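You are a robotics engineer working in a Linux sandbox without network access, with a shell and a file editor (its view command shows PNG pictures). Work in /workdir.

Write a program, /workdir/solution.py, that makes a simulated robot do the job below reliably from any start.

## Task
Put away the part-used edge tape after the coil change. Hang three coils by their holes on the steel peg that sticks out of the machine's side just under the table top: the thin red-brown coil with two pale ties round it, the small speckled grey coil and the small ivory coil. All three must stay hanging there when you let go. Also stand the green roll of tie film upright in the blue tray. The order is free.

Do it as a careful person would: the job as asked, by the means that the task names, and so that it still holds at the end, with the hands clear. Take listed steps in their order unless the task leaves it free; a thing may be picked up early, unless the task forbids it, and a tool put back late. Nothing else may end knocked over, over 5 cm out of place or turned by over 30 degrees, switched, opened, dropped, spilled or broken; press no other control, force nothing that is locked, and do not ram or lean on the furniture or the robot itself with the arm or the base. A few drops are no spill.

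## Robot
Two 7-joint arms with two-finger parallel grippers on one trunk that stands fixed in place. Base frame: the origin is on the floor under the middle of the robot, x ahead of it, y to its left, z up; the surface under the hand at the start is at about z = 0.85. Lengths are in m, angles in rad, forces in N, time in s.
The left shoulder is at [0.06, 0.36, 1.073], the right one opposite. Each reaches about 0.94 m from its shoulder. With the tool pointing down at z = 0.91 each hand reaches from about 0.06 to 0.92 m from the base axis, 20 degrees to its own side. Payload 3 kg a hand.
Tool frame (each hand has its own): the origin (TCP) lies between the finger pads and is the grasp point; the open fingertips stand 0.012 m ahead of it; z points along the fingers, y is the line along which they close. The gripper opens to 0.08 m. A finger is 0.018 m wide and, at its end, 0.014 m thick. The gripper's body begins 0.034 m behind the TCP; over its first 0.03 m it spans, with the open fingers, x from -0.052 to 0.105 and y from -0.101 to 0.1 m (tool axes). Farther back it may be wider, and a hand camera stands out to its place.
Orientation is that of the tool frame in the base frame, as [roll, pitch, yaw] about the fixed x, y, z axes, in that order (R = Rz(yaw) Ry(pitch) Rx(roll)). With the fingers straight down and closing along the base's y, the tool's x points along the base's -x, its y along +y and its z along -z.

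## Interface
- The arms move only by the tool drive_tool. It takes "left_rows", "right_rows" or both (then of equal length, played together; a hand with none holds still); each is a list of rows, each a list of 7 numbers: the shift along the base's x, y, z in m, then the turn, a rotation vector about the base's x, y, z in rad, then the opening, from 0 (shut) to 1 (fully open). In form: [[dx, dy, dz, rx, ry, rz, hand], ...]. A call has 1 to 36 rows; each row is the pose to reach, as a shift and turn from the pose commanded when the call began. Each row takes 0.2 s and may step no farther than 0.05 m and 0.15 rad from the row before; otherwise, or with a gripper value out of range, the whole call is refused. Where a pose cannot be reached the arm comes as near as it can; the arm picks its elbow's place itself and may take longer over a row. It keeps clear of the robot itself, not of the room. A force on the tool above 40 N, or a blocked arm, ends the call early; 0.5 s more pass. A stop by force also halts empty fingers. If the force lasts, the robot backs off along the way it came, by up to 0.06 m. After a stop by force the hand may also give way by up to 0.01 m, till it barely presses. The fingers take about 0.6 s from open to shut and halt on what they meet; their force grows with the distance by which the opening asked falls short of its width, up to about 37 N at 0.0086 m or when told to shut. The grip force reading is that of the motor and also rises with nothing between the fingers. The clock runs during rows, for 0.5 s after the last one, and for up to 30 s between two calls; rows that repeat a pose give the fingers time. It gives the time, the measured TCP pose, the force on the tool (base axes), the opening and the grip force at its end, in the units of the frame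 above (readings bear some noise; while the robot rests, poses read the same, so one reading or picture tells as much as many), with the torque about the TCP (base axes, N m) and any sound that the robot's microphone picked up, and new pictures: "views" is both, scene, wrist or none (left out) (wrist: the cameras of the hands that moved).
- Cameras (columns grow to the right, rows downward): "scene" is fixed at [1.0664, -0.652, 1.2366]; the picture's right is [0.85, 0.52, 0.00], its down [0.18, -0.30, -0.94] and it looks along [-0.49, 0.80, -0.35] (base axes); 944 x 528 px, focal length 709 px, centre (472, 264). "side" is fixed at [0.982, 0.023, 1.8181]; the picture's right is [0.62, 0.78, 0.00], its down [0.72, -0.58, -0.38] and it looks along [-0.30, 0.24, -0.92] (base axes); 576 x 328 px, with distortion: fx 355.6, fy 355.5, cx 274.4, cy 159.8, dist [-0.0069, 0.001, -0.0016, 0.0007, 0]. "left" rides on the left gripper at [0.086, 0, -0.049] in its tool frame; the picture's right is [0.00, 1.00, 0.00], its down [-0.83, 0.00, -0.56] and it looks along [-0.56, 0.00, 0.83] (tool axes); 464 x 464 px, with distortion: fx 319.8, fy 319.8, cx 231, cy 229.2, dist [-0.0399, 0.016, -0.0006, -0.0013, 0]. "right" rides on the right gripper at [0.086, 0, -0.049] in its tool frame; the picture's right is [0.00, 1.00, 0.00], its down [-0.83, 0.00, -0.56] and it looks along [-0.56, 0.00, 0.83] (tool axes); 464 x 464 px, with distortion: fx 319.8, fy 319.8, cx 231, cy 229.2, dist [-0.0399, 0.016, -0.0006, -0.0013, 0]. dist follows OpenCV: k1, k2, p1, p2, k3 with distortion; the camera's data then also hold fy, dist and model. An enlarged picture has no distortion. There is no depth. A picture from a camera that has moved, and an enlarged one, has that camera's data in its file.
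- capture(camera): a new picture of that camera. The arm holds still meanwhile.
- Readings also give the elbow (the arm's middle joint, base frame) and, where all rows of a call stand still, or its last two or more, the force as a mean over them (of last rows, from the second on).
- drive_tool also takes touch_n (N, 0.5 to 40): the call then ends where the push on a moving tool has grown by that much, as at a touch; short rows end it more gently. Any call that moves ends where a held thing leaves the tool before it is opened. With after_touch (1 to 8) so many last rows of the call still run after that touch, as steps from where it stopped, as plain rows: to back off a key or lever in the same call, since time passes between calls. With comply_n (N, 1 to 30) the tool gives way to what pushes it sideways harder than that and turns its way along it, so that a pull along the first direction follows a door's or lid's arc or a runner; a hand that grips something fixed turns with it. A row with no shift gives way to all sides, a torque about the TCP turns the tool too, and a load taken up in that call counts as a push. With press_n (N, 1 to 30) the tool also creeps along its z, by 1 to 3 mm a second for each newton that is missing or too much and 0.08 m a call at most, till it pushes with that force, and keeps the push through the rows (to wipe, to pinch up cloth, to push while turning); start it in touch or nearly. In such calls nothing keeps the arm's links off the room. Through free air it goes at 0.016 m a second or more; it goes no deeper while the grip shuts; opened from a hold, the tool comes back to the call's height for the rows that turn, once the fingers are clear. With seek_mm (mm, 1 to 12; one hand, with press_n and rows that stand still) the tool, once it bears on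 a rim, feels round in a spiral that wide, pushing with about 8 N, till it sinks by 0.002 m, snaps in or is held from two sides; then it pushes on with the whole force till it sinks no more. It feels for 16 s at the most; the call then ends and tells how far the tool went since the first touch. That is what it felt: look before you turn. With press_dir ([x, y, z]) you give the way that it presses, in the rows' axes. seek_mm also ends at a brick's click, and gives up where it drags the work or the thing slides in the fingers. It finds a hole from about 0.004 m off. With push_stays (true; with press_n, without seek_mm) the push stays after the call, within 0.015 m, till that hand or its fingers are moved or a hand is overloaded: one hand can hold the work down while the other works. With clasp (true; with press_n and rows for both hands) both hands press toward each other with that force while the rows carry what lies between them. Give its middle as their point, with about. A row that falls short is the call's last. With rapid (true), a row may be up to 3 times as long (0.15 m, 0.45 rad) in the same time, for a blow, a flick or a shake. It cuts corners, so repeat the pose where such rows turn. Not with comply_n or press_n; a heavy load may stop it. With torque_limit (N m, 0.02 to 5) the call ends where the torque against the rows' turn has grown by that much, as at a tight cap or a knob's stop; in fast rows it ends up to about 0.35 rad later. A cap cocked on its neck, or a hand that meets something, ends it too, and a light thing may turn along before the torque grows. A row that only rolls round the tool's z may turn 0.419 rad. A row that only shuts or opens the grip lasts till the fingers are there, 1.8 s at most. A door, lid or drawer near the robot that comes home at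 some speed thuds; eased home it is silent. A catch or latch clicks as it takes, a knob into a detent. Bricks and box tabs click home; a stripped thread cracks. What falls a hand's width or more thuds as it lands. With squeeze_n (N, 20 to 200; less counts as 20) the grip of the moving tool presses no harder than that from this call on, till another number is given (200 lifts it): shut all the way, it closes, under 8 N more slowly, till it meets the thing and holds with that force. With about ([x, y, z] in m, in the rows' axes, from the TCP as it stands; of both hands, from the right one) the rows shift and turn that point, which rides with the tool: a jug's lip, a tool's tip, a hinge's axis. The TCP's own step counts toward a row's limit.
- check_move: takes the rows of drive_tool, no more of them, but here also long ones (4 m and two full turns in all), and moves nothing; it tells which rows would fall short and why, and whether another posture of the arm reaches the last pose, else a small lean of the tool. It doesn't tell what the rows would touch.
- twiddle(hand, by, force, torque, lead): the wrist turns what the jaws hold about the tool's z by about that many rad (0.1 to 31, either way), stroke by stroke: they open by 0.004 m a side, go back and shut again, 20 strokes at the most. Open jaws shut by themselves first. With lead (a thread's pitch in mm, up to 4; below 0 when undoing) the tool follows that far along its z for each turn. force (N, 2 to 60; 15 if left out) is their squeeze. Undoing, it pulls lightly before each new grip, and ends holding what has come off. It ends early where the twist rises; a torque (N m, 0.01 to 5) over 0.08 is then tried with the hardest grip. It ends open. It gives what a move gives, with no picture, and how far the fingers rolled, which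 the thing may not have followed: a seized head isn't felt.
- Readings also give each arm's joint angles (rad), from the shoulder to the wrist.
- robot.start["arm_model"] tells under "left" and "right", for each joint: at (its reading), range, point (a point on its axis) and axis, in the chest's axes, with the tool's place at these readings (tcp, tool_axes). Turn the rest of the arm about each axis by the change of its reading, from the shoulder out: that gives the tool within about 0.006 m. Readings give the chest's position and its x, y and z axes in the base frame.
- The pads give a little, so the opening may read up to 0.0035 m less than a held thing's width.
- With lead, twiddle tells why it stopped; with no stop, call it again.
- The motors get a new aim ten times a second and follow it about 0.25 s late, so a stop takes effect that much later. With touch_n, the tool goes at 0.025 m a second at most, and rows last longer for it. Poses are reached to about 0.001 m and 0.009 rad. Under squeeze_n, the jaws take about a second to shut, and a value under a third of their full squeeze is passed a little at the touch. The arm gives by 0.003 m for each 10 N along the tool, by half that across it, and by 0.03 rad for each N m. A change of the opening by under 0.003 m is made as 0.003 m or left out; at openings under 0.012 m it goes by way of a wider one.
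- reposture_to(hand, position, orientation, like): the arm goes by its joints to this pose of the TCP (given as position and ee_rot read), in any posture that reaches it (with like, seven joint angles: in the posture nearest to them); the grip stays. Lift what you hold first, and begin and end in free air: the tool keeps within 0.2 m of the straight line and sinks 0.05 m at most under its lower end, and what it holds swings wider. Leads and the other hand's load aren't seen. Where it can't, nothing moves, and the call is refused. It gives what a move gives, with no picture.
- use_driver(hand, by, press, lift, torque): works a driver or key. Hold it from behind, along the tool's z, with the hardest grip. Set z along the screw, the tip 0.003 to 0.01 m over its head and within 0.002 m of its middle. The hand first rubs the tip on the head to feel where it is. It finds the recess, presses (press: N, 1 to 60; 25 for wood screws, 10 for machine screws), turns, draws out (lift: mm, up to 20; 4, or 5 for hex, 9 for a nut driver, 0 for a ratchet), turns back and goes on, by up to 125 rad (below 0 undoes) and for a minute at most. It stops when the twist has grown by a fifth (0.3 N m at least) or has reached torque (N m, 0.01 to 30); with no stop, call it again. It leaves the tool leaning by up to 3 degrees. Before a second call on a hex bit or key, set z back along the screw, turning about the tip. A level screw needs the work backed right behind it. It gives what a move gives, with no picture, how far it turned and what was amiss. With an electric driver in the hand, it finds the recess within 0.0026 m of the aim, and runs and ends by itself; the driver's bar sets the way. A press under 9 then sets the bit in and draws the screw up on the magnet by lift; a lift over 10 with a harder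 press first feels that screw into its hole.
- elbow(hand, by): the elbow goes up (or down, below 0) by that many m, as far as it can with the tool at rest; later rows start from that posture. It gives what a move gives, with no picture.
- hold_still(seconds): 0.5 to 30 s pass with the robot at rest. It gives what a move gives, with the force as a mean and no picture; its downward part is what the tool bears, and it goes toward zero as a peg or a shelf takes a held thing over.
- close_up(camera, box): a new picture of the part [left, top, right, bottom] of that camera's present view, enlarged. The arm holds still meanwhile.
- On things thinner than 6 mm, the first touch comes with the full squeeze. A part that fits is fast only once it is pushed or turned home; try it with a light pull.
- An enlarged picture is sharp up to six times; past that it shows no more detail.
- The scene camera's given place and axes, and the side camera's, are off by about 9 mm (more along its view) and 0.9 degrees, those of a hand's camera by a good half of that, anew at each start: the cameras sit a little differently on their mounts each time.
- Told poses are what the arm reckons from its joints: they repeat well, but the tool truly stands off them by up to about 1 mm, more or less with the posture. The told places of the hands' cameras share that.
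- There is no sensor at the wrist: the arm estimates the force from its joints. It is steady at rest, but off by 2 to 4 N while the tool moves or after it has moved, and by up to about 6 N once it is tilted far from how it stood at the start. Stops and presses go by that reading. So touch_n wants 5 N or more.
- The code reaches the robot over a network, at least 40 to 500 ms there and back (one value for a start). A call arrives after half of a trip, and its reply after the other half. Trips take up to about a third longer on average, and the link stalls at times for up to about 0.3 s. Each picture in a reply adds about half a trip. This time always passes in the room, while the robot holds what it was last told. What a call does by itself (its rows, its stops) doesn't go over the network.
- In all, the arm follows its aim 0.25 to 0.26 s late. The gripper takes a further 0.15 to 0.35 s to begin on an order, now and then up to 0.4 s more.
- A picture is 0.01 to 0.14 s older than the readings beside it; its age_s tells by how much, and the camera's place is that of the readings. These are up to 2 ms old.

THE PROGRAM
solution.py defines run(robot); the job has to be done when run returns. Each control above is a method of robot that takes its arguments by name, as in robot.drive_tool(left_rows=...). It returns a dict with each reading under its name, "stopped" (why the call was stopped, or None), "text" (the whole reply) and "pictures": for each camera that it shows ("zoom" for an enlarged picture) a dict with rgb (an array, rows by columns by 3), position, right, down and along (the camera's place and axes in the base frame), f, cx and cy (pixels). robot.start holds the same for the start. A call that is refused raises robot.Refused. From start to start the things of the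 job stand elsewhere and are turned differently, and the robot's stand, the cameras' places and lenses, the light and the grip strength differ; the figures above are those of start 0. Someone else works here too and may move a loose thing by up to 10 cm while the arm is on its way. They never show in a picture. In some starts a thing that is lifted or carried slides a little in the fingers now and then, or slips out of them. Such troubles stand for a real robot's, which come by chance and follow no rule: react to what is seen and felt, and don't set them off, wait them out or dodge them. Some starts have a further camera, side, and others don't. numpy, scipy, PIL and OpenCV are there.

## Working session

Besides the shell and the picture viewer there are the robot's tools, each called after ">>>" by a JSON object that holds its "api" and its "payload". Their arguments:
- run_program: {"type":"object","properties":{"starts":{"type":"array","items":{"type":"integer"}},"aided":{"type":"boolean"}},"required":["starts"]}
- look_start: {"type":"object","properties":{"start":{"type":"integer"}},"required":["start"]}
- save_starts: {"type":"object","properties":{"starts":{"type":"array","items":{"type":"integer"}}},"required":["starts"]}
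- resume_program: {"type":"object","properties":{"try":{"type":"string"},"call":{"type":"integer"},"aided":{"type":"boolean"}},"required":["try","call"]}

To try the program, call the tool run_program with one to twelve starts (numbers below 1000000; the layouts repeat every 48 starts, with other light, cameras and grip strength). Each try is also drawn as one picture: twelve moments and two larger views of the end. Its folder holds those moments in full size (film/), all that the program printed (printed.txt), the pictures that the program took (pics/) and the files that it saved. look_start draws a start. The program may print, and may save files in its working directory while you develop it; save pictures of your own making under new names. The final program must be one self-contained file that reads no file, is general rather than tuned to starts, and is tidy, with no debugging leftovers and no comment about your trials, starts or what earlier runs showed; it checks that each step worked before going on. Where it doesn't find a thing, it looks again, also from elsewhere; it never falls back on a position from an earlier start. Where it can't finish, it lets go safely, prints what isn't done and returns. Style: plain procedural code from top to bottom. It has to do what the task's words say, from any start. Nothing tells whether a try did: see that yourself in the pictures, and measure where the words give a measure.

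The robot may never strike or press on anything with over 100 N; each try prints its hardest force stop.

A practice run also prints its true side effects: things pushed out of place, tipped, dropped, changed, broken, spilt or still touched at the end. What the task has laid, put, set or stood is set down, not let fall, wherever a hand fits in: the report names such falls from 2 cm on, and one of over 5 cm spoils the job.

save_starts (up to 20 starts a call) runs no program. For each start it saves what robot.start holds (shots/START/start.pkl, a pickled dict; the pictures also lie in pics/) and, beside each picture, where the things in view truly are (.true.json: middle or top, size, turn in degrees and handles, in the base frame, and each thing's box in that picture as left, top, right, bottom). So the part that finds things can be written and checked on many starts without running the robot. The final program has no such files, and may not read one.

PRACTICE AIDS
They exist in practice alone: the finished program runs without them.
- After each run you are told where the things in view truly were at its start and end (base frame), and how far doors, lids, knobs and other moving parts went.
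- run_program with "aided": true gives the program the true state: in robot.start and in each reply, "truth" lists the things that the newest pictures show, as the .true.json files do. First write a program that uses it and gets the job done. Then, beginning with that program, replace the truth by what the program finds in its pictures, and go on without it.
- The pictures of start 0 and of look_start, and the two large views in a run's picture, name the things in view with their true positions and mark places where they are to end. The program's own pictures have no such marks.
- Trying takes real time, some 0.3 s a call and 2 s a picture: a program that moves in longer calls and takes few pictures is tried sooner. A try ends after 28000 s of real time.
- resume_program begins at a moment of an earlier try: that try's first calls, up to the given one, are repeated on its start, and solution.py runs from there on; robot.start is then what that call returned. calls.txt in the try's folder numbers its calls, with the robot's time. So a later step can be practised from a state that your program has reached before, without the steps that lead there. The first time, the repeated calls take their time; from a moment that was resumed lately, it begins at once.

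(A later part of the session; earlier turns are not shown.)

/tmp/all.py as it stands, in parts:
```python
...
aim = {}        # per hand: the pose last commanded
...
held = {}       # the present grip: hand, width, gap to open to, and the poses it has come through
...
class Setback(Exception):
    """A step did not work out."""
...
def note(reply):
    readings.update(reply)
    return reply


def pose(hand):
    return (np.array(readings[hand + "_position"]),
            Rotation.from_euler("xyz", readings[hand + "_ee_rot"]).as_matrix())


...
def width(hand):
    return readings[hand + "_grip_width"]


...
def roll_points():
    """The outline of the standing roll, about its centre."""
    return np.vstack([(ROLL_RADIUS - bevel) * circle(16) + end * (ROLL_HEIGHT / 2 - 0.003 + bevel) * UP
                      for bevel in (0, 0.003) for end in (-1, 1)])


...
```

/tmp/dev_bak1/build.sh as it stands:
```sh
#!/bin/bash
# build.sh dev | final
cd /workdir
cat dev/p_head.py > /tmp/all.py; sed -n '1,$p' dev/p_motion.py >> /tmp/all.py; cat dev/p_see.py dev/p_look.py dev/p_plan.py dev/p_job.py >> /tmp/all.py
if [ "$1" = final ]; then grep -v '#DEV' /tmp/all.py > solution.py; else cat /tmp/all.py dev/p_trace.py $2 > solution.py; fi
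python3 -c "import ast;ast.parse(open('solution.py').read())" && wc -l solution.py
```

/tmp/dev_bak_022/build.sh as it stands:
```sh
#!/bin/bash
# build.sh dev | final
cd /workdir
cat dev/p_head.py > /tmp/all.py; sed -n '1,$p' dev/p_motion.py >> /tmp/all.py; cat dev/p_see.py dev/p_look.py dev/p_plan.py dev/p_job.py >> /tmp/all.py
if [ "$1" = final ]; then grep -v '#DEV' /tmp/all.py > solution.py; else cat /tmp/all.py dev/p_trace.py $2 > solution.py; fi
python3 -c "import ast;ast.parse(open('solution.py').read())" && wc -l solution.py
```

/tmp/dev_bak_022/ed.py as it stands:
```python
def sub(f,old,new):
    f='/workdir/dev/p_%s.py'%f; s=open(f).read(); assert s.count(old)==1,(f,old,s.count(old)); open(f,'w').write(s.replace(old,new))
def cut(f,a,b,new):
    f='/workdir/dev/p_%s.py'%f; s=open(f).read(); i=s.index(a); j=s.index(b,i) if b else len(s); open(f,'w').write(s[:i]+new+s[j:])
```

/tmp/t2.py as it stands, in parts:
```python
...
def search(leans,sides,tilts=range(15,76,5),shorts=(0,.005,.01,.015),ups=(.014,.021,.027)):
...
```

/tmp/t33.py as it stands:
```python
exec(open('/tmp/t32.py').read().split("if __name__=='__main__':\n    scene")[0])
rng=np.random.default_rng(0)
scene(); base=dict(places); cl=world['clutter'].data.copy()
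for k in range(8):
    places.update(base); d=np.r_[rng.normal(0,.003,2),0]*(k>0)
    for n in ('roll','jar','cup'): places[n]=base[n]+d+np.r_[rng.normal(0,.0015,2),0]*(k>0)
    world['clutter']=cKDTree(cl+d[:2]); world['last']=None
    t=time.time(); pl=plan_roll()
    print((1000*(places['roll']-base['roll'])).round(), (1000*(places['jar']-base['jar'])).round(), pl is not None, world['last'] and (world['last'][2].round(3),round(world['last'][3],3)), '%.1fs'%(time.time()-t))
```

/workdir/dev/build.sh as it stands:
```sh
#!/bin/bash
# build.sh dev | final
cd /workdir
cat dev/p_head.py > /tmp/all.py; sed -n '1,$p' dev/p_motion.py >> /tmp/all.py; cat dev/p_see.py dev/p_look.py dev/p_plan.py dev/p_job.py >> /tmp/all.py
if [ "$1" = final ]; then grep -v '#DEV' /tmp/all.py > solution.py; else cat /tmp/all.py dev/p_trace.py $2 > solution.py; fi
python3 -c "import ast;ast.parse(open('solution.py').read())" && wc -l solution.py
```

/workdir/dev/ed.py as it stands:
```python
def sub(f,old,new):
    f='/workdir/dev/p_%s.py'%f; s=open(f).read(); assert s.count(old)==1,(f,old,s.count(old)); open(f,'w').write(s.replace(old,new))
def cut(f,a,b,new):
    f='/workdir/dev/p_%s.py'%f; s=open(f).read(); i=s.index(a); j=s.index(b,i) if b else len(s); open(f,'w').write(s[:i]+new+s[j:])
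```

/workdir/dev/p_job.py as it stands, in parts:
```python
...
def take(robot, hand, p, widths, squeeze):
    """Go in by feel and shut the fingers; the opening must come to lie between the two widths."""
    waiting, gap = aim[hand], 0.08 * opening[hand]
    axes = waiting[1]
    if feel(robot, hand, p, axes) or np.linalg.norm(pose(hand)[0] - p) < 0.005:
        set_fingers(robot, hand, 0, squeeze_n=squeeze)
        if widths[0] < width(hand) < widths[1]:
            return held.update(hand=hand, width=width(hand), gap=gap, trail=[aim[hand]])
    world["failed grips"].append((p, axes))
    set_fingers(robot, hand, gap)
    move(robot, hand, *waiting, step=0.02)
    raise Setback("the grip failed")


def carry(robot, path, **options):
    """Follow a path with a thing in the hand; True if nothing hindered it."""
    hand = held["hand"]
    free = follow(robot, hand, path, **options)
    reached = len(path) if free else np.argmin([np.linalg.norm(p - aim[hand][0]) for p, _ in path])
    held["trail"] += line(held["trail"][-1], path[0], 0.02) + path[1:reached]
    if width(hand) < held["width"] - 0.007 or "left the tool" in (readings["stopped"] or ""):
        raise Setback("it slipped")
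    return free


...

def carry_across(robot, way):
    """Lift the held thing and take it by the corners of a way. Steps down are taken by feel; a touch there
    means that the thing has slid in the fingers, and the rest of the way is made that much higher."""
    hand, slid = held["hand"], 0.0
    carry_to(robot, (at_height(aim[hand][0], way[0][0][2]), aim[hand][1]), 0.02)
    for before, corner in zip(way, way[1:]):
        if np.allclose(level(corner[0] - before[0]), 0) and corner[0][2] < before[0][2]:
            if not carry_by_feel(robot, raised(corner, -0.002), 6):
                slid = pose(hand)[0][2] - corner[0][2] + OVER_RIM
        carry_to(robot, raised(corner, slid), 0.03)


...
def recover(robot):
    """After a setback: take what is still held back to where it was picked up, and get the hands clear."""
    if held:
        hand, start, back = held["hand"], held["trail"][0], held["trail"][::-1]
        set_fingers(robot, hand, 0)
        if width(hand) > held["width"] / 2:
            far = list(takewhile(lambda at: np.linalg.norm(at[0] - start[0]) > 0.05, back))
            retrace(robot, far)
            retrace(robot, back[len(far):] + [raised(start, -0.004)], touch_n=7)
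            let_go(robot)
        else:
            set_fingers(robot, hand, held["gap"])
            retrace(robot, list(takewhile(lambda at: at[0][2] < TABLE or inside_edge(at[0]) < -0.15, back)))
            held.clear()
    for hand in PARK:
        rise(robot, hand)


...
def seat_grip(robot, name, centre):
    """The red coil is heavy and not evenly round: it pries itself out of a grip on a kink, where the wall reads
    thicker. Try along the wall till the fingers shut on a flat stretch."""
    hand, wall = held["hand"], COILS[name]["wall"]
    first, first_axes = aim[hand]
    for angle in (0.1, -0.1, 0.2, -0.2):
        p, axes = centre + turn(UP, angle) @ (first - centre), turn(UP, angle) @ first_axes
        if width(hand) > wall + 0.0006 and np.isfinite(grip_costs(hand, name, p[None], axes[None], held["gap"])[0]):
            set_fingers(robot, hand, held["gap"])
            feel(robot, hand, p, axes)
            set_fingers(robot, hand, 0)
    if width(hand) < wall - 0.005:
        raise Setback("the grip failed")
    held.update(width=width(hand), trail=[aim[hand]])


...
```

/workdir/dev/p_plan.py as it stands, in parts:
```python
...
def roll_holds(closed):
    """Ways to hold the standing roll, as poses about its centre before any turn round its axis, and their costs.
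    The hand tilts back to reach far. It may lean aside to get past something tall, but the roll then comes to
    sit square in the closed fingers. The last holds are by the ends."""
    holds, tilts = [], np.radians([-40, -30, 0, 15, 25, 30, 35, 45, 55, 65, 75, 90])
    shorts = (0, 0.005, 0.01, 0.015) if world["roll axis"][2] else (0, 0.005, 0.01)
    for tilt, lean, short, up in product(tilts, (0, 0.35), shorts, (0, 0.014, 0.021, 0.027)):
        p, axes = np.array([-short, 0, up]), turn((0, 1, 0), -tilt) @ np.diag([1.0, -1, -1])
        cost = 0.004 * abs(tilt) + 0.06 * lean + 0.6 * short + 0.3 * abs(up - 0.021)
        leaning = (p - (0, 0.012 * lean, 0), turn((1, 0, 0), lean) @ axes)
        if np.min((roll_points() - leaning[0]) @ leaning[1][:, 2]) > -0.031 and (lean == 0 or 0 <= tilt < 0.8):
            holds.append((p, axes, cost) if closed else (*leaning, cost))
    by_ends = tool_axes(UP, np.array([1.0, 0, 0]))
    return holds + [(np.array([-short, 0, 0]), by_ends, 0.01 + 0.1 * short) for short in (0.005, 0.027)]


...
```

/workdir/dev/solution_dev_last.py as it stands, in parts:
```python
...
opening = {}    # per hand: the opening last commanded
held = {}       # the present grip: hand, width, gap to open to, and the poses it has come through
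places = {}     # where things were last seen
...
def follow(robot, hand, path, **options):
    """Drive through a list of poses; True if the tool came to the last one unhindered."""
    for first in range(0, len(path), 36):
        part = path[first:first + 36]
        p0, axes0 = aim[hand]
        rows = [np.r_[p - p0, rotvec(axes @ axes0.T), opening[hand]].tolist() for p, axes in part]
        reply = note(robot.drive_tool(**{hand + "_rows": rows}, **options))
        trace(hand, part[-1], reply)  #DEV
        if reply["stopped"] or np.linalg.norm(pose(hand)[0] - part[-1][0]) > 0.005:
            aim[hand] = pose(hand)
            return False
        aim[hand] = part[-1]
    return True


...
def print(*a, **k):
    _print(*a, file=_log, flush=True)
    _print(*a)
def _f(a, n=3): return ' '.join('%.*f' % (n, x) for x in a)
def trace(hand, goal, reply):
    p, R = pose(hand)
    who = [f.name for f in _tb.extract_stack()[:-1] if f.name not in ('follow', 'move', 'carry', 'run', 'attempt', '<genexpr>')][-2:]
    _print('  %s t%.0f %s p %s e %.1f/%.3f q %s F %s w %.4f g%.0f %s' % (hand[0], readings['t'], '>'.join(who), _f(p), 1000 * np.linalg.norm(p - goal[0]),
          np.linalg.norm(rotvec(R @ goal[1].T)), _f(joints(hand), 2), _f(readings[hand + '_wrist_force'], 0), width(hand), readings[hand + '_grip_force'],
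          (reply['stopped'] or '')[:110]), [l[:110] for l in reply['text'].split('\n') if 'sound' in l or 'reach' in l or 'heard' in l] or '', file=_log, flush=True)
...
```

```bash
cd /workdir; cat > /tmp/e.py <<'EOF'
exec(open('/workdir/dev/ed.py').read())
sub('plan','product(tilts, (0, 0.35), shorts,','product(tilts, (0, 0.35, 0.5), shorts,')
sub('plan','''        if np.min((roll_points() - leaning[0]) @ leaning[1][:, 2]) > -0.031 and (lean == 0 or 0 <= tilt < 0.8):
''','''        pads_bear = lean == 0 or 0 <= tilt < 0.8 and up + 0.04 * lean < 0.042
        if pads_bear and np.min((roll_points() - leaning[0]) @ leaning[1][:, 2]) > -0.031:
''')
EOF
python3 /tmp/e.py; python3 /tmp/t33.py; dev/build.sh dev
```

```text
[0. 0. 0.] [0. 0. 0.] True (array([ 0.   , -0.006,  0.021, 44.038,  0.065,  3.   ,  0.028,  0.016, 40.   ,  0.   ,  1.   ]), np.float64(0.045)) 5.9s
[-3. -4.  0.] [-6. -4.  0.] True (array([-0.005, -0.006,  0.021, 37.311,  0.065,  3.   ,  0.026,  0.017, 63.   ,  0.   ,  1.   ]), np.float64(0.044)) 5.7s
[-1.  1.  0.] [-2.  1.  0.] True (array([-0.005, -0.006,  0.021, 37.311,  0.065,  3.   ,  0.025,  0.017, 39.   ,  0.   ,  1.   ]), np.float64(0.044)) 5.5s
[ 2. -1.  0.] [2. 1. 0.] True (array([-0.005, -0.006,  0.021, 40.535,  0.065,  3.   ,  0.026,  0.018, 41.   ,  0.   ,  1.   ]), np.float64(0.045)) 5.4s
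[-0.  2.  0.] [-1.  1.  0.] True (array([-0.005, -0.006,  0.021, 40.535,  0.065,  3.   ,  0.026,  0.018, 40.   ,  0.   ,  1.   ]), np.float64(0.045)) 5.3s
[-2.  6.  0.] [-3.  4.  0.] True (array([-0.005, -0.006,  0.021, 40.535,  0.065,  3.   ,  0.026,  0.018, 57.   ,  0.   ,  1.   ]), np.float64(0.045)) 5.6s
[6. 2. 0.] [5. 5. 0.] True (array([ 0.   , -0.006,  0.021, 44.038,  0.065,  3.   ,  0.028,  0.016, 30.   ,  0.   ,  1.   ]), np.float64(0.045)) 5.1s
[-0.  1.  0.] [1. 0. 0.] True (array([-0.005, -0.006,  0.021, 40.535,  0.065,  3.   ,  0.028,  0.018, 48.   ,  0.   ,  1.   ]), np.float64(0.047)) 5.4s
1456 solution.py
```

>>> {"api": "run_program", "payload": {"starts": [47,95,143], "aided": true}}

```text
start 47: the program ran to its end; ended at 426 s after 174 calls; force stops 0; side effects: none; picture: runs/033_start47/film.png
truly, at the start (base frame, m): red-brown tape coil middle [0.552, 0.028, 0.861], turned -135.0 degrees; coil peg top [0.578, -0.271, 0.757], turned -45.0 degrees; small grey tape coil middle [0.784, -0.207, 0.859], turned 113.0 degrees; small ivory tape coil middle [0.858, 0.108, 0.866], turned -51.0 degrees; green tie film roll middle [0.958, 0.374, 0.886], turned -45.0 degrees; offcut tray top [0.682, 0.245, 0.854], turned -155.0 degrees; blue offcut tray middle [0.682, 0.245, 0.872], turned -155.0 degrees; tape offcut middle [0.687, 0.205, 0.854], turned -155.0 degrees; tape offcut middle [0.687, 0.232, 0.854], turned -155.0 degrees; tape offcut middle [0.669, 0.253, 0.854], turned -155.0 degrees; tape offcut middle [0.669, 0.281, 0.854], turned -155.0 degrees; lid middle [0.848, 0.439, 0.974], turned 135.0 degrees; glue pellet jar middle [0.848, 0.439, 0.914], turned 135.0 degrees; part label middle [0.976, -0.325, 0.868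], turned -135.0 degrees
truly, at the end (base frame, m): red-brown tape coil middle [0.583, -0.266, 0.658], turned -44.0 degrees; coil peg top [0.578, -0.271, 0.757], turned -45.0 degrees; small grey tape coil middle [0.603, -0.246, 0.679], turned -70.0 degrees; small ivory tape coil middle [0.56, -0.288, 0.693], turned -25.0 degrees; green tie film roll middle [0.961, 0.397, 0.886], turned -37.0 degrees; offcut tray top [0.682, 0.245, 0.854], turned -155.0 degrees
truly, parts that move: edge cleaner spray bottle trigger turns from 0 (shut) to 20 (open) degrees: -0 at the start, -0 to -0 on the way, -0 at the end
setback in hang_coil ivory: it is no longer where it was
setback in stand_roll roll: it slipped
setback in stand_roll roll: it slipped
setback in stand_roll roll: there is no way to take it where it is
setback in stand_roll roll: there is no way to take it where it is
setback in stand_roll roll: there is no way to take it where it is
setback in stand_roll roll: there is no way to take it where it is
setback in stand_roll roll: there is no way to take it where it is
not done: the green roll doesn't stand in the tray
t 426, 38 pictures

start 95: the program ran to its end; ended at 523 s after 216 calls; force stops 0; side effects: none; picture: runs/033_start95/film.png
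truly, at the start (base frame, m): red-brown tape coil middle [0.552, 0.028, 0.861], turned -135.0 degrees; coil peg top [0.578, -0.271, 0.757], turned -45.0 degrees; small grey tape coil middle [0.784, -0.207, 0.859], turned 113.0 degrees; small ivory tape coil middle [0.858, 0.108, 0.866], turned -51.0 degrees; green tie film roll middle [0.958, 0.374, 0.886], turned -45.0 degrees; offcut tray top [0.682, 0.245, 0.854], turned -155.0 degrees; tape offcut middle [0.669, 0.281, 0.854], turned -155.0 degrees; blue offcut tray middle [0.682, 0.245, 0.872], turned -155.0 degrees; tape offcut middle [0.669, 0.253, 0.854], turned -155.0 degrees; tape offcut middle [0.687, 0.232, 0.854], turned -155.0 degrees; tape offcut middle [0.687, 0.205, 0.854], turned -155.0 degrees; lid middle [0.848, 0.439, 0.974], turned 135.0 degrees; glue pellet jar middle [0.848, 0.439, 0.914], turned 135.0 degrees; steel measuring cup middle [0.94, 0.474, 0.89], turned -135.0 degrees; hard felt pad middle [0.933, -0.099, 0.862], turned -55.0 degrees
truly, at the end (base frame, m): red-brown tape coil middle [0.582, -0.267, 0.659], turned -44.0 degrees; coil peg top [0.578, -0.271, 0.757], turned -45.0 degrees; small grey tape coil middle [0.597, -0.251, 0.678], turned -50.0 degrees; small ivory tape coil middle [0.561, -0.288, 0.693], turned -41.0 degrees; green tie film roll middle [0.984, 0.397, 0.886], turned -40.0 degrees; offcut tray top [0.682, 0.245, 0.854], turned -155.0 degrees
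truly, parts that move: edge cleaner spray bottle trigger turns from 0 (shut) to 20 (open) degrees: -0 at the start, -0 to -0 on the way, -0 at the end
setback in hang_coil grey: it slipped
setback in hang_coil grey: it slipped
setback in hang_coil red: the grip failed
setback in stand_roll roll: it slipped
setback in stand_roll roll: the grip failed
setback in stand_roll roll: there is no way to take it where it is
setback in stand_roll roll: there is no way to take it where it is
setback in stand_roll roll: there is no way to take it where it is
setback in stand_roll roll: there is no way to take it where it is
setback in stand_roll roll: there is no way to take it where it is
not done: the green roll doesn't stand in the tray
t 523, 49 pictures

start 143: the program ran to its end; ended at 427 s after 182 calls; force stops 0; side effects: none; picture: runs/033_start143/film.png
truly, at the start (base frame, m): red-brown tape coil middle [0.552, 0.028, 0.861], turned -135.0 degrees; coil peg top [0.578, -0.271, 0.757], turned -45.0 degrees; small grey tape coil middle [0.784, -0.207, 0.859], turned 113.0 degrees; small ivory tape coil middle [0.858, 0.108, 0.866], turned -51.0 degrees; green tie film roll middle [0.958, 0.374, 0.886], turned -45.0 degrees; offcut tray top [0.682, 0.245, 0.854], turned -155.0 degrees; blue offcut tray middle [0.682, 0.245, 0.872], turned -155.0 degrees; tape offcut middle [0.687, 0.205, 0.854], turned -155.0 degrees; tape offcut middle [0.669, 0.253, 0.854], turned -155.0 degrees; tape offcut middle [0.687, 0.232, 0.854], turned -155.0 degrees; tape offcut middle [0.669, 0.281, 0.854], turned -155.0 degrees; lid middle [0.848, 0.439, 0.974], turned 135.0 degrees; glue pellet jar middle [0.848, 0.439, 0.914], turned 135.0 degrees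; hard felt pad middle [0.933, -0.099, 0.862], turned -55.0 degrees; part label middle [0.976, -0.325, 0.868], turned -135.0 degrees; oak drawer panel middle [0.976, -0.325, 0.859], turned -135.0 degrees
truly, at the end (base frame, m): red-brown tape coil middle [0.583, -0.266, 0.658], turned -44.0 degrees; coil peg top [0.578, -0.271, 0.757], turned -45.0 degrees; small grey tape coil middle [0.606, -0.242, 0.679], turned -68.0 degrees; small ivory tape coil middle [0.564, -0.285, 0.693], turned -42.0 degrees; green tie film roll middle [0.682, 0.245, 0.891], turned -77.0 degrees; offcut tray top [0.682, 0.246, 0.854], turned -155.0 degrees
truly, parts that move: edge cleaner spray bottle trigger turns from 0 (shut) to 20 (open) degrees: -0 at the start, -0 to -0 on the way, -0 at the end
setback in stand_roll roll: the way was blocked
t 427, 34 pictures
```

```bash
cd /workdir; for s in 47 95 143; do echo == $s; grep -A32 -m1 "SEE plan roll" runs/033_start$s/trace.txt | grep -v "^PIC\|SEE tray\|SEE jar\|SEE cup\|look>" | sed -E 's/ q [-0-9. ]+ F/ F/' | cut -c1-170; done
```

```text
== 47
SEE plan roll 0.000 -0.006 0.021 44.038 0.065 4.000 0.026 0.016 37.000 0.000 1.000 0.04 
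  l t334 approach>travel p 0.873 0.351 1.059 e 0.9/0.006 F 0 2 -1 w 0.0799 g0  
  l t336 stand_roll>approach p 0.932 0.351 0.964 e 0.6/0.004 F -1 -0 -1 w 0.0799 g0  
SEE roll roll 0.958 0.375 0.886 0.07 err 0 1 0
SEE core core 11.129 0.00 
  l t340 take>feel p 0.959 0.369 0.907 e 0.9/0.004 F 1 0 -1 w 0.0799 g0  
  l t342 take>set_fingers p 0.959 0.368 0.911 e 4.2/0.011 F -2 0 2 w 0.0703 g20  
  l t343 carry_across>carry_to p 0.959 0.369 0.923 e 1.3/0.008 F -1 -0 -1 w 0.0617 g22  
setback in stand_roll roll: it slipped
  l t344 recover>set_fingers p 0.959 0.369 0.923 e 1.3/0.008 F -0 -1 0 w 0.0617 g22  
  l t345 recover>retrace p 0.958 0.369 0.923 e 20.2/0.007 F -0 0 -2 w 0.0617 g22 stopped in row 3 (left hand): the force on the tool changed by as much as was asked; the 
  l t347 let_go>set_fingers p 0.958 0.369 0.923 e 0.5/0.003 F 0 1 -2 w 0.0799 g0  
  l t348 recover>let_go p 0.930 0.350 0.979 e 0.9/0.003 F 0 -1 -2 w 0.0799 g0  
  l t350 let_go>rise p 0.870 0.350 1.060 e 0.3/0.010 F 0 -1 -3 w 0.0799 g0  
SEE roll roll 0.964 0.386 0.886 0.08 err 2 0 0
SEE core core 11.143 0.00 
SEE plan roll -0.010 -0.006 0.021 44.038 0.065 4.000 0.042 0.019 65.000 0.000 1.000 0.06 
  l t360 approach>travel p 0.869 0.356 1.060 e 0.4/0.003 F 1 -2 -3 w 0.0799 g0  
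  l t363 stand_roll>approach p 0.929 0.355 0.964 e 1.4/0.004 F -1 0 -2 w 0.0799 g0  
SEE roll roll 0.962 0.387 0.886 0.09 err -0 1 0
SEE core core 11.138 0.00 
  l t367 take>feel p 0.952 0.380 0.907 e 0.2/0.004 F 1 -1 0 w 0.0799 g0  
  l t369 take>set_fingers p 0.953 0.378 0.912 e 5.0/0.011 F -0 -2 1 w 0.0683 g23  
  l t370 carry_across>carry_to p 0.953 0.379 0.923 e 1.0/0.004 F 0 -1 -1 w 0.0611 g23  
setback in stand_roll roll: it slipped
  l t371 recover>set_fingers p 0.953 0.379 0.923 e 1.0/0.004 F 0 -1 -2 w 0.0611 g22  
== 95
SEE plan roll -0.010 -0.006 0.021 37.311 0.065 4.000 0.029 0.019 60.000 0.000 1.000 0.05 
  l t439 approach>travel p 0.867 0.354 1.060 e 0.5/0.006 F 1 1 2 w 0.0796 g0  
  l t441 stand_roll>approach p 0.927 0.354 0.966 e 0.9/0.003 F 2 2 2 w 0.0796 g0  
SEE roll roll 0.958 0.375 0.886 0.05 err -0 1 0
SEE core core 11.090 0.00 
  l t445 take>feel p 0.947 0.371 0.907 e 0.6/0.003 F 1 3 4 w 0.0796 g0  
  l t447 take>set_fingers p 0.947 0.370 0.912 e 4.8/0.008 F -0 1 11 w 0.0672 g24  
  l t448 carry_across>carry_to p 0.947 0.371 0.922 e 0.4/0.005 F 0 1 3 w 0.0608 g21  
  l t450 carry_across>carry_to p 0.927 0.348 0.924 e 2.0/0.006 F 3 3 6 w 0.0600 g24  
setback in stand_roll roll: it slipped
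  l t450 recover>set_fingers p 0.927 0.348 0.924 e 2.0/0.006 F 3 3 6 w 0.0600 g24  
  l t453 recover>retrace p 0.947 0.369 0.924 e 21.0/0.013 F 0 2 4 w 0.0596 g23 stopped in row 6 (left hand): the force on the tool changed by as much as was asked; the co
  l t454 let_go>set_fingers p 0.947 0.371 0.923 e 1.8/0.014 F 2 2 1 w 0.0796 g0  
  l t456 recover>let_go p 0.923 0.353 0.984 e 1.6/0.014 F -1 0 2 w 0.0796 g0  
  l t457 let_go>rise p 0.863 0.353 1.060 e 1.1/0.013 F 1 3 2 w 0.0796 g0  
SEE roll roll 0.969 0.388 0.886 0.07 err 3 1 0
SEE core core 10.823 0.00 
SEE plan roll -0.015 -0.006 0.021 44.038 0.065 4.000 0.046 0.021 81.000 0.000 1.000 0.07 
  l t466 approach>travel p 0.868 0.356 1.060 e 0.6/0.004 F 2 2 4 w 0.0796 g0  
  l t468 stand_roll>approach p 0.928 0.357 0.963 e 0.4/0.004 F 3 1 3 w 0.0796 g0  
SEE roll roll 0.965 0.387 0.886 0.05 err -1 -0 0
SEE core core 11.019 0.00 
  l t472 take>feel p 0.951 0.379 0.907 e 0.2/0.004 F -1 2 3 w 0.0796 g0  
  l t475 take>set_fingers p 0.952 0.378 0.910 e 3.6/0.007 F 0 -1 5 w 0.0512 g24  
  l t476 take>set_fingers p 0.951 0.379 0.906 e 0.7/0.006 F 0 1 3 w 0.0800 g0  
  l t478 stand_roll>take p 0.928 0.356 0.963 e 0.5/0.004 F 2 0 3 w 0.0800 g0  
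== 143
SEE plan roll -0.010 -0.006 0.021 40.535 0.065 4.000 0.030 0.019 86.000 0.000 1.000 0.05 
  l t319 approach>travel p 0.865 0.351 1.061 e 0.9/0.001 F -0 -0 -1 w 0.0797 g0  
  l t321 stand_roll>approach p 0.925 0.350 0.965 e 0.8/0.001 F 0 -1 -1 w 0.0797 g0  
SEE roll roll 0.958 0.376 0.886 0.05 err 0 2 0
SEE core core 10.973 0.00 
  l t325 take>feel p 0.948 0.370 0.907 e 0.5/0.002 F -1 -1 -1 w 0.0797 g0  
  l t327 take>set_fingers p 0.949 0.368 0.912 e 5.1/0.009 F -1 -2 3 w 0.0678 g23  
  l t328 carry_across>carry_to p 0.948 0.368 0.920 e 2.6/0.008 F 1 -2 0 w 0.0628 g23  
  l t329 carry_across>carry_to p 0.936 0.358 0.920 e 2.3/0.009 F 2 -1 5 w 0.0625 g23  
  l t330 carry_across>carry_to p 0.935 0.358 0.968 e 4.8/0.009 F -2 -1 -3 w 0.0625 g22  
  l t336 carry_across>carry_to p 0.598 0.021 0.967 e 5.0/0.009 F 0 -0 -4 w 0.0624 g22  
setback in stand_roll roll: the way was blocked
  l t337 recover>set_fingers p 0.598 0.021 0.968 e 0.2/0.002 F 0 -1 -4 w 0.0624 g22  
  l t342 recover>retrace p 0.937 0.356 0.960 e 0.6/0.004 F -1 -1 -3 w 0.0624 g22  
  l t346 recover>retrace p 0.949 0.367 0.921 e 13.3/0.005 F 0 -1 2 w 0.0617 g22 stopped in row 7 (left hand): the force on the tool changed by as much as was asked; the c
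  l t347 let_go>set_fingers p 0.949 0.368 0.920 e 1.5/0.005 F -0 -1 -1 w 0.0796 g0  
  l t348 recover>let_go p 0.923 0.348 0.978 e 1.4/0.005 F 1 -0 -2 w 0.0796 g0  
  l t350 let_go>rise p 0.863 0.348 1.059 e 1.2/0.005 F 1 -2 -2 w 0.0796 g0  
SEE roll roll 0.964 0.386 0.886 0.07 err 2 2 0
SEE core core 10.910 0.00 
SEE plan roll -0.010 -0.006 0.021 44.038 0.065 3.000 0.040 0.019 59.000 0.000 1.000 0.06 
  l t359 approach>travel p 0.869 0.355 1.060 e 0.6/0.005 F 0 -1 -1 w 0.0796 g0  
  l t361 stand_roll>approach p 0.929 0.356 0.963 e 0.5/0.005 F -0 -1 -0 w 0.0796 g0  
SEE roll roll 0.962 0.386 0.886 0.05 err -0 2 0
SEE core core 10.939 0.00 
  l t365 take>feel p 0.953 0.379 0.907 e 0.5/0.004 F -0 -2 -2 w 0.0796 g0  
```

```bash
cd /workdir; python3 - <<'EOF'
import glob,re
n=0
for f in sorted(glob.glob('runs/0*/trace.txt')):
    L=open(f).read().split('\n')
    for i,l in enumerate(L):
        m=re.search(r' e (\d+\.\d)/',l)
        if m and float(m[1])>4.5 and 'stopped' not in l:
            n+=1
            if n<30: print(f.split('/')[1],re.sub(r' q [-0-9. ]+ F',' F',l)[:260]); 
print(n)
EOF
grep -rh "commanded" runs/*/printed.txt runs/*/trace.txt | sed -E 's/[-0-9.]+/N/g' | grep -o "stopped.*\|\[.*" | sort | uniq -c | sort -rn | head -8 | cut -c1-260
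```

```text
009_start13   l t349 p 0.914 0.443 0.967 e 10.2/0.020 F -1 -2 13 T 0.64 0.41 0.23 w 0.0799  
009_start13   l t373 p 0.914 0.444 0.967 e 10.2/0.018 F -3 -1 14 T 0.70 0.36 0.12 w 0.0799  
009_start13   l t398 p 0.914 0.443 0.966 e 9.7/0.021 F -0 -2 15 T 0.77 0.47 0.13 w 0.0799  
012_start1   l t322 take>feel p 0.931 0.331 0.918 e 5.9/0.007 F -2 -1 1 w 0.0799 g0  
012_start1   l t324 take>feel p 0.932 0.331 0.919 e 6.6/0.012 F -2 -1 1 w 0.0799 g0  
012_start1   l t326 stand_roll>take p 0.901 0.305 0.943 e 12.4/0.019 F -3 1 1 w 0.0799 g0  
015_start14   l t547 recover>rise p 0.777 0.310 1.035 e 24.7/0.004 F 1 2 -2 w 0.0797 g0  ['left hand out of reach, approached as far as the arm can: row 4 (row 4: the arm is stretched; short by 0.011 m']
017_start14   l t361 recover>rise p 0.782 0.318 0.962 e 98.4/0.285 F -0 4 -0 w 0.0799 g0  ['left hand out of reach, approached as far as the arm can: row 2 (row 2: the arm is stretched; short by 0.011 m']
021_start76   r t103 hang_coil>hangs p 0.385 -0.152 0.693 e 114.2/0.011 F 0 1 0 w 0.0800 g0  ["right hand out of reach, approached as far as the arm can: row 2 (row 2: the arm would meet the robot's body; "]
021_start76   r t208 hang_coil>hangs p 0.384 -0.146 0.701 e 107.0/0.009 F 1 1 2 w 0.0797 g0  ["right hand out of reach, approached as far as the arm can: row 1 (row 1: the arm would meet the robot's body; "]
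022_start76   r t103 hang_coil>hangs p 0.387 -0.152 0.693 e 114.2/0.021 F 1 2 1 w 0.0800 g0  ["right hand out of reach, approached as far as the arm can: row 2 (row 2: the arm would meet the robot's body; "]
022_start76   r t177 hang_coil>hangs p 0.387 -0.173 0.695 e 114.4/0.038 F 0 1 1 w 0.0797 g0  ["right hand out of reach, approached as far as the arm can: row 3 (row 3: the arm would meet the robot's body; "]
022_start76   r t256 hang_coil>hangs p 0.281 -0.143 0.800 e 43.7/0.660 F 1 3 4 w 0.0797 g0  ["right hand out of reach, approached as far as the arm can: row 5 (row 5: the arm would meet the robot's body; "]
022_start76   r t357 hang_coil>hangs p 0.385 -0.145 0.703 e 106.1/0.009 F 1 1 1 w 0.0797 g0  ["right hand out of reach, approached as far as the arm can: row 1 (row 1: the arm would meet the robot's body; "]
024_start109   l t555 let_go>rise p 0.639 0.072 1.034 e 25.9/0.002 F 0 -1 -0 w 0.0800 g0  ['left hand out of reach, approached as far as the arm can: row 3 (row 3: the arm is stretched; short by 0.011 m']
033_start143   l t327 take>set_fingers p 0.949 0.368 0.912 e 5.1/0.009 F -1 -2 3 w 0.0678 g23  
033_start143   l t330 carry_across>carry_to p 0.935 0.358 0.968 e 4.8/0.009 F -2 -1 -3 w 0.0625 g22  
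033_start143   l t336 carry_across>carry_to p 0.598 0.021 0.967 e 5.0/0.009 F 0 -0 -4 w 0.0624 g22  
033_start143   l t367 take>set_fingers p 0.953 0.378 0.912 e 4.7/0.013 F -2 -2 3 w 0.0682 g22  
033_start47   l t369 take>set_fingers p 0.953 0.378 0.912 e 5.0/0.011 F -0 -2 1 w 0.0683 g23  
033_start95   l t447 take>set_fingers p 0.947 0.370 0.912 e 4.8/0.008 F -0 1 11 w 0.0672 g24  
21
    520 stopped in row N (right hand): the force on the tool changed by as much as was asked; the commanded pose now l 
    252 stopped in row N (left hand): the force on the tool changed by as much as was asked; the commanded pose now l 
    157 stopped in row N (right hand): the force on the tool changed by as much as was asked; the commanded pose now  
     48 stopped in row N (right hand): the force on the tool changed by as much as was asked; the commanded pose now lies on the row's line, as far along as t 
     45 stopped in row N (right hand): the held thing left the tool; the commanded pose is now the measured one 
     42 stopped in row N (left hand): the held thing left the tool; the commanded pose is now the measured one 
     37 stopped in row N (left hand): the force on the tool changed by as much as was asked; the commanded pose now li 
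     21 stopped in row N (left hand): the force on the tool changed by as much as was asked; the commanded pose now lies on the row's line, as far along as th 
```

```bash
cd /workdir; grep -n "3[0-9][0-9]\.[0-9] s" runs/033_start47/calls.txt | sed -n 10,30p; cat > /tmp/x.py <<'EOF'

def run(robot):
    note(robot.start)
    def go(rows):
        r = note(robot.drive_tool(left_rows=rows))
        print(_f(pose('left')[0], 4), r["stopped"], [l for l in r["text"].split("\n") if not l.startswith(("left_", "right_", "chest"))])
    go([[0, 0, 0, 0, 0, 0, 1]])
    go([[0, 0, .02, 0, 0, 0, 1], [0, 0, .04, 0, 0, 0, 1]])
    for i in range(5): go([[0.008, 0, 0, 0, 0, 0, 1]])
    go([[0.02, 0, 0, 0, 0, 0, 1], [0.04, 0, 0, 0, 0, 0, 1]])
    go([[-0.02, 0, 0, 0, 0, 0, 1]])
    go([[-0.02, 0, 0, 0, 0, 0, 1]])
EOF
dev/build.sh dev /tmp/x.py
```

```text
139:139 326.3 s capture
140:140 334.1 s reposture_to
141:141 335.8 s drive_tool
142:142 335.9 s capture
143:143 340.1 s drive_tool
144:144 341.6 s drive_tool
145:145 343.1 s drive_tool
146:146 344.0 s drive_tool
147:147 345.4 s drive_tool
148:148 346.6 s drive_tool
149:149 348.3 s drive_tool
150:150 349.9 s drive_tool
151:151 351.5 s reposture_to
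152:152 351.6 s capture
153:153 360.2 s reposture_to
154:154 362.6 s drive_tool
155:155 362.8 s capture
156:156 367.0 s drive_tool
157:157 368.6 s drive_tool
158:158 370.2 s drive_tool
159:159 371.0 s drive_tool
1468 solution.py
```

>>> {"api": "resume_program", "payload": {"try": "033_start47", "call": 141, "aided": true}}

```text
start 47: the program ran to its end; ended at 346 s after 10 calls; force stops 0; side effects: none; picture: runs/034_start47/film.png
truly, at the start (base frame, m): red-brown tape coil middle [0.552, 0.028, 0.861], turned -135.0 degrees; coil peg top [0.578, -0.271, 0.757], turned -45.0 degrees; small grey tape coil middle [0.784, -0.207, 0.859], turned 113.0 degrees; small ivory tape coil middle [0.858, 0.108, 0.866], turned -51.0 degrees; green tie film roll middle [0.958, 0.374, 0.886], turned -45.0 degrees; offcut tray top [0.682, 0.245, 0.854], turned -155.0 degrees; blue offcut tray middle [0.682, 0.245, 0.872], turned -155.0 degrees; tape offcut middle [0.687, 0.205, 0.854], turned -155.0 degrees; tape offcut middle [0.687, 0.232, 0.854], turned -155.0 degrees; tape offcut middle [0.669, 0.253, 0.854], turned -155.0 degrees; tape offcut middle [0.669, 0.281, 0.854], turned -155.0 degrees; lid middle [0.848, 0.439, 0.974], turned 135.0 degrees; glue pellet jar middle [0.848, 0.439, 0.914], turned 135.0 degrees; part label middle [0.976, -0.325, 0.868], turned -135.0 degrees
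truly, at the end (base frame, m): red-brown tape coil middle [0.583, -0.266, 0.658], turned -44.0 degrees; coil peg top [0.578, -0.271, 0.757], turned -45.0 degrees; small grey tape coil middle [0.603, -0.246, 0.679], turned -70.0 degrees; small ivory tape coil middle [0.56, -0.288, 0.693], turned -25.0 degrees; green tie film roll middle [0.958, 0.374, 0.886], turned -45.0 degrees; offcut tray top [0.682, 0.245, 0.854], turned -155.0 degrees; lid middle [0.848, 0.439, 0.974], turned 135.0 degrees; glue pellet jar middle [0.848, 0.439, 0.914], turned 135.0 degrees; steel measuring cup middle [0.94, 0.474, 0.89], turned -135.0 degrees; sanding block middle [1.046, 0.439, 0.865], turned -135.0 degrees; edge cleaner spray bottle middle [0.992, 0.568, 0.985], turned -135.0 degrees; hand brush middle [1.174, 0.425, 0.889], turned -135.0 degrees; wooden rubbing block middle [1.061, 0.184, 0.866], turned -45.0 degrees; edge cleaner spray bottle trigger middle [1.018, 0.594, 1.075], turned to -0.0 degrees (shut 0.0, open 20.0); blue offcut tray middle [0.682, 0.245, 0.872], turned -155.0 degrees; tape offcut middle [0.687, 0.232, 0.854], turned -155.0 degrees
truly, parts that move: edge cleaner spray bottle trigger turns from 0 (shut) to 20 (open) degrees: -0 at the start, -0 to -0 on the way, -0 at the end
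0.9324 0.3506 0.9632 None ['t: 336.6', "left joints allow a turn about the tool's z of: [0.873, -5.411]"]
0.9327 0.3513 1.0027 None ['t: 337.7', "left joints allow a turn about the tool's z of: [0.873, -5.411]"]
0.9408 0.3510 1.0026 None ['t: 338.7', "left joints allow a turn about the tool's z of: [0.873, -5.411]"]
0.9491 0.3503 1.0032 None ['t: 339.6', "left joints allow a turn about the tool's z of: [0.698, -5.411]"]
0.9570 0.3510 1.0023 None ['t: 340.6', "left joints allow a turn about the tool's z of: [0.698, -5.411]"]
0.9641 0.3507 1.0034 None ['t: 341.4', "left joints allow a turn about the tool's z of: [0.698, -5.236]"]
0.9661 0.3505 1.0027 None ['t: 342.4', 'left hand out of reach, approached as far as the arm can: row 1 (row 1: the arm is stretched; short by 0.007 m and 0.0 rad)', "left joints allow a turn about the tool's z of: [0.524, -5.236]"]
0.9660 0.3505 1.0027 None ['t: 343.2', 'left hand out of reach, approached as far as the arm can: row 1 (row 1: the arm is stretched; short by 0.02 m and 0.0 rad)', "left joints allow a turn about the tool's z of: [0.698, -5.236]"]
0.9465 0.3502 1.0028 None ['t: 344.4', "left joints allow a turn about the tool's z of: [0.873, -5.411]"]
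0.9268 0.3500 1.0032 None ['t: 345.4', "left joints allow a turn about the tool's z of: [0.873, -5.585]"]
```

```bash
cd /workdir; cat > /tmp/e.py <<'EOF'
exec(open('/workdir/dev/ed.py').read())
sub('motion','''        if reply["stopped"] or np.linalg.norm(pose(hand)[0] - part[-1][0]) > 0.005:
            aim[hand] = pose(hand)
            return False
        aim[hand] = part[-1]
''','''        aim[hand] = pose(hand) if reply["stopped"] or "out of reach" in reply["text"] else part[-1]
        if reply["stopped"] or np.linalg.norm(pose(hand)[0] - part[-1][0]) > 0.005:
            return False
''')
sub('job','''held.update(hand=hand, width=width(hand), gap=gap, trail=[aim[hand]])''','''held.update(hand=hand, least=widths[0], gap=gap, trail=[aim[hand]])''')
sub('job','''if width(hand) < held["width"] - 0.007 or''','''if width(hand) < held["least"] or''')
sub('job','''if width(hand) > held["width"] / 2:''','''if width(hand) > held["least"] / 2:''')
sub('job','''    if width(hand) < wall - 0.005:
        raise Setback("the grip failed")
    held.update(width=width(hand), trail=[aim[hand]])
''','''    if width(hand) < held["least"]:
        raise Setback("the grip failed")
    held["trail"] = [aim[hand]]
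''')
sub('job','''    carry_across(robot, way)
    if width("right") > held["width"] + 0.0015 and''','''    gripped = width("right")
    carry_across(robot, way)
    if width("right") > gripped + 0.0015 and''')
sub('head','# the present grip: hand, width, gap to open to, and the poses it has come through','# the present grip: hand, least width, gap to open to, and the poses it has come through')
EOF
python3 /tmp/e.py; grep -n '"width"' dev/p_job.py dev/p_plan.py dev/p_look.py; dev/build.sh dev; python3 - <<'EOF'
import glob,re,collections
lo=collections.defaultdict(list)
for f in sorted(glob.glob('/workdir/runs/0[23]*/trace.txt')):
    w0=None
    for l in open(f):
        m=re.match(r'  (.) t(\d+) (\S+) .* w (\S+) g(\d+)',l)
        if not m: continue
        w=float(m[4])*1000
        if m[3] in('take>set_fingers','seat_grip>set_fingers'): w0=w
        elif w0 and ('carry' in m[3]) and w>1: lo['roll' if w0>45 else 'red' if w0>24 else 'small'].append(round(w,1))
for k,v in lo.items(): print(k,sorted(v)[:25])
EOF
```

```text
1456 solution.py
roll [5.0, 10.6, 34.5, 47.5, 48.6, 48.9, 50.4, 51.4, 52.9, 52.9, 53.2, 53.2, 53.3, 53.5, 54.0, 55.1, 56.3, 56.7, 56.7, 56.7, 56.7, 56.7, 56.7, 56.7, 57.3]
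small [16.6, 16.6, 16.6, 16.6, 16.6, 16.6, 16.6, 16.6, 16.6, 16.6, 16.6, 16.6, 16.6, 16.6, 16.6, 16.6, 16.6, 16.6, 16.6, 16.6, 16.6, 16.6, 16.6, 16.6, 16.6]
red [19.0, 27.5, 27.5, 27.5, 27.5, 27.5, 27.5, 27.5, 27.5, 27.5, 27.5, 27.5, 27.5, 27.5, 27.6, 27.6, 27.6, 27.6, 27.6, 27.6, 27.6, 27.6, 27.6, 27.6, 27.6]
```

>>> {"api": "run_program", "payload": {"starts": [47,95,143,191], "aided": true}}

```text
start 47: the program ran to its end; ended at 398 s after 167 calls; force stops 0; side effects: none; picture: runs/035_start47/film.png
truly, at the start (base frame, m): red-brown tape coil middle [0.552, 0.028, 0.861], turned -135.0 degrees; coil peg top [0.578, -0.271, 0.757], turned -45.0 degrees; small grey tape coil middle [0.784, -0.207, 0.859], turned 113.0 degrees; small ivory tape coil middle [0.858, 0.108, 0.866], turned -51.0 degrees; green tie film roll middle [0.958, 0.374, 0.886], turned -45.0 degrees; offcut tray top [0.682, 0.245, 0.854], turned -155.0 degrees; blue offcut tray middle [0.682, 0.245, 0.872], turned -155.0 degrees; tape offcut middle [0.687, 0.205, 0.854], turned -155.0 degrees; tape offcut middle [0.687, 0.232, 0.854], turned -155.0 degrees; tape offcut middle [0.669, 0.253, 0.854], turned -155.0 degrees; tape offcut middle [0.669, 0.281, 0.854], turned -155.0 degrees; lid middle [0.848, 0.439, 0.974], turned 135.0 degrees; glue pellet jar middle [0.848, 0.439, 0.914], turned 135.0 degrees; part label middle [0.976, -0.325, 0.868], turned -135.0 degrees
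truly, at the end (base frame, m): red-brown tape coil middle [0.582, -0.266, 0.658], turned -44.0 degrees; coil peg top [0.578, -0.271, 0.757], turned -45.0 degrees; small grey tape coil middle [0.603, -0.245, 0.679], turned -71.0 degrees; small ivory tape coil middle [0.561, -0.288, 0.693], turned -41.0 degrees; green tie film roll middle [0.683, 0.244, 0.891], turned -66.0 degrees; offcut tray top [0.682, 0.245, 0.854], turned -155.0 degrees
truly, parts that move: edge cleaner spray bottle trigger turns from 0 (shut) to 20 (open) degrees: -0 at the start, -0 to -0 on the way, -0 at the end
t 398, 32 pictures

start 95: the program ran to its end; ended at 473 s after 211 calls; force stops 0; side effects: coil grey on the floor; picture: runs/035_start95/film.png
truly, at the start (base frame, m): red-brown tape coil middle [0.552, 0.028, 0.861], turned -135.0 degrees; coil peg top [0.578, -0.271, 0.757], turned -45.0 degrees; small grey tape coil middle [0.784, -0.207, 0.859], turned 113.0 degrees; small ivory tape coil middle [0.858, 0.108, 0.866], turned -51.0 degrees; green tie film roll middle [0.958, 0.374, 0.886], turned -45.0 degrees; offcut tray top [0.682, 0.245, 0.854], turned -155.0 degrees; tape offcut middle [0.669, 0.281, 0.854], turned -155.0 degrees; blue offcut tray middle [0.682, 0.245, 0.872], turned -155.0 degrees; tape offcut middle [0.669, 0.253, 0.854], turned -155.0 degrees; tape offcut middle [0.687, 0.232, 0.854], turned -155.0 degrees; tape offcut middle [0.687, 0.205, 0.854], turned -155.0 degrees; lid middle [0.848, 0.439, 0.974], turned 135.0 degrees; glue pellet jar middle [0.848, 0.439, 0.914], turned 135.0 degrees; steel measuring cup middle [0.94, 0.474, 0.89], turned -135.0 degrees; hard felt pad middle [0.933, -0.099, 0.862], turned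 -55.0 degrees
truly, at the end (base frame, m): red-brown tape coil middle [0.601, -0.247, 0.656], turned -44.0 degrees; coil peg top [0.578, -0.271, 0.757], turned -45.0 degrees; small grey tape coil middle [0.075, -0.241, 0.045], turned -168.0 degrees; small ivory tape coil middle [0.579, -0.27, 0.691], turned -42.0 degrees; green tie film roll middle [0.684, 0.247, 0.891], turned -65.0 degrees; offcut tray top [0.682, 0.245, 0.854], turned -155.0 degrees
truly, parts that move: edge cleaner spray bottle trigger turns from 0 (shut) to 20 (open) degrees: -0 at the start, -0 to -0 on the way, -0 at the end
setback in hang_coil grey: it slipped
setback in hang_coil grey: it slipped
setback in hang_coil ivory: it slipped
not done: the grey coil doesn't hang on the peg
t 473, 45 pictures

start 143: the program ran to its end; ended at 427 s after 189 calls; force stops 0; side effects: none; picture: runs/035_start143/film.png
truly, at the start (base frame, m): red-brown tape coil middle [0.552, 0.028, 0.861], turned -135.0 degrees; coil peg top [0.578, -0.271, 0.757], turned -45.0 degrees; small grey tape coil middle [0.784, -0.207, 0.859], turned 113.0 degrees; small ivory tape coil middle [0.858, 0.108, 0.866], turned -51.0 degrees; green tie film roll middle [0.958, 0.374, 0.886], turned -45.0 degrees; offcut tray top [0.682, 0.245, 0.854], turned -155.0 degrees; blue offcut tray middle [0.682, 0.245, 0.872], turned -155.0 degrees; tape offcut middle [0.687, 0.205, 0.854], turned -155.0 degrees; tape offcut middle [0.669, 0.253, 0.854], turned -155.0 degrees; tape offcut middle [0.687, 0.232, 0.854], turned -155.0 degrees; tape offcut middle [0.669, 0.281, 0.854], turned -155.0 degrees; lid middle [0.848, 0.439, 0.974], turned 135.0 degrees; glue pellet jar middle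 [0.848, 0.439, 0.914], turned 135.0 degrees; hard felt pad middle [0.933, -0.099, 0.862], turned -55.0 degrees; part label middle [0.976, -0.325, 0.868], turned -135.0 degrees; oak drawer panel middle [0.976, -0.325, 0.859], turned -135.0 degrees
truly, at the end (base frame, m): red-brown tape coil middle [0.582, -0.266, 0.658], turned -44.0 degrees; coil peg top [0.578, -0.271, 0.757], turned -45.0 degrees; small grey tape coil middle [0.609, -0.239, 0.678], turned -69.0 degrees; small ivory tape coil middle [0.563, -0.285, 0.693], turned -42.0 degrees; green tie film roll middle [0.683, 0.246, 0.891], turned -73.0 degrees; offcut tray top [0.682, 0.246, 0.854], turned -155.0 degrees
truly, parts that move: edge cleaner spray bottle trigger turns from 0 (shut) to 20 (open) degrees: -0 at the start, -0 to -0 on the way, -0 at the end
setback in hang_coil red: it is no longer where it was
setback in hang_coil red: it slipped
t 427, 36 pictures

start 191: the program ran to its end; ended at 388 s after 169 calls; force stops 0; side effects: none; picture: runs/035_start191/film.png
truly, at the start (base frame, m): red-brown tape coil middle [0.552, 0.028, 0.861], turned -135.0 degrees; coil peg top [0.578, -0.271, 0.757], turned -45.0 degrees; small grey tape coil middle [0.784, -0.207, 0.859], turned 113.0 degrees; small ivory tape coil middle [0.858, 0.107, 0.866], turned -51.0 degrees; green tie film roll middle [0.958, 0.374, 0.886], turned -45.0 degrees; offcut tray top [0.682, 0.245, 0.854], turned -155.0 degrees; blue offcut tray middle [0.682, 0.245, 0.872], turned -155.0 degrees; tape offcut middle [0.669, 0.253, 0.854], turned -155.0 degrees; tape offcut middle [0.669, 0.281, 0.854], turned -155.0 degrees; tape offcut middle [0.687, 0.204, 0.854], turned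 -155.0 degrees; tape offcut middle [0.687, 0.232, 0.854], turned -155.0 degrees; lid middle [0.849, 0.438, 0.974], turned 135.0 degrees; glue pellet jar middle [0.849, 0.438, 0.914], turned 135.0 degrees
truly, at the end (base frame, m): red-brown tape coil middle [0.582, -0.266, 0.658], turned -45.0 degrees; coil peg top [0.578, -0.271, 0.757], turned -45.0 degrees; small grey tape coil middle [0.602, -0.247, 0.679], turned -71.0 degrees; small ivory tape coil middle [0.56, -0.289, 0.693], turned -42.0 degrees; green tie film roll middle [0.682, 0.246, 0.891], turned -66.0 degrees; offcut tray top [0.682, 0.245, 0.854], turned -155.0 degrees
truly, parts that move: edge cleaner spray bottle trigger turns from 0 (shut) to 20 (open) degrees: -0 at the start, -0 to -0 on the way, -0 at the end
t 388, 31 pictures
```

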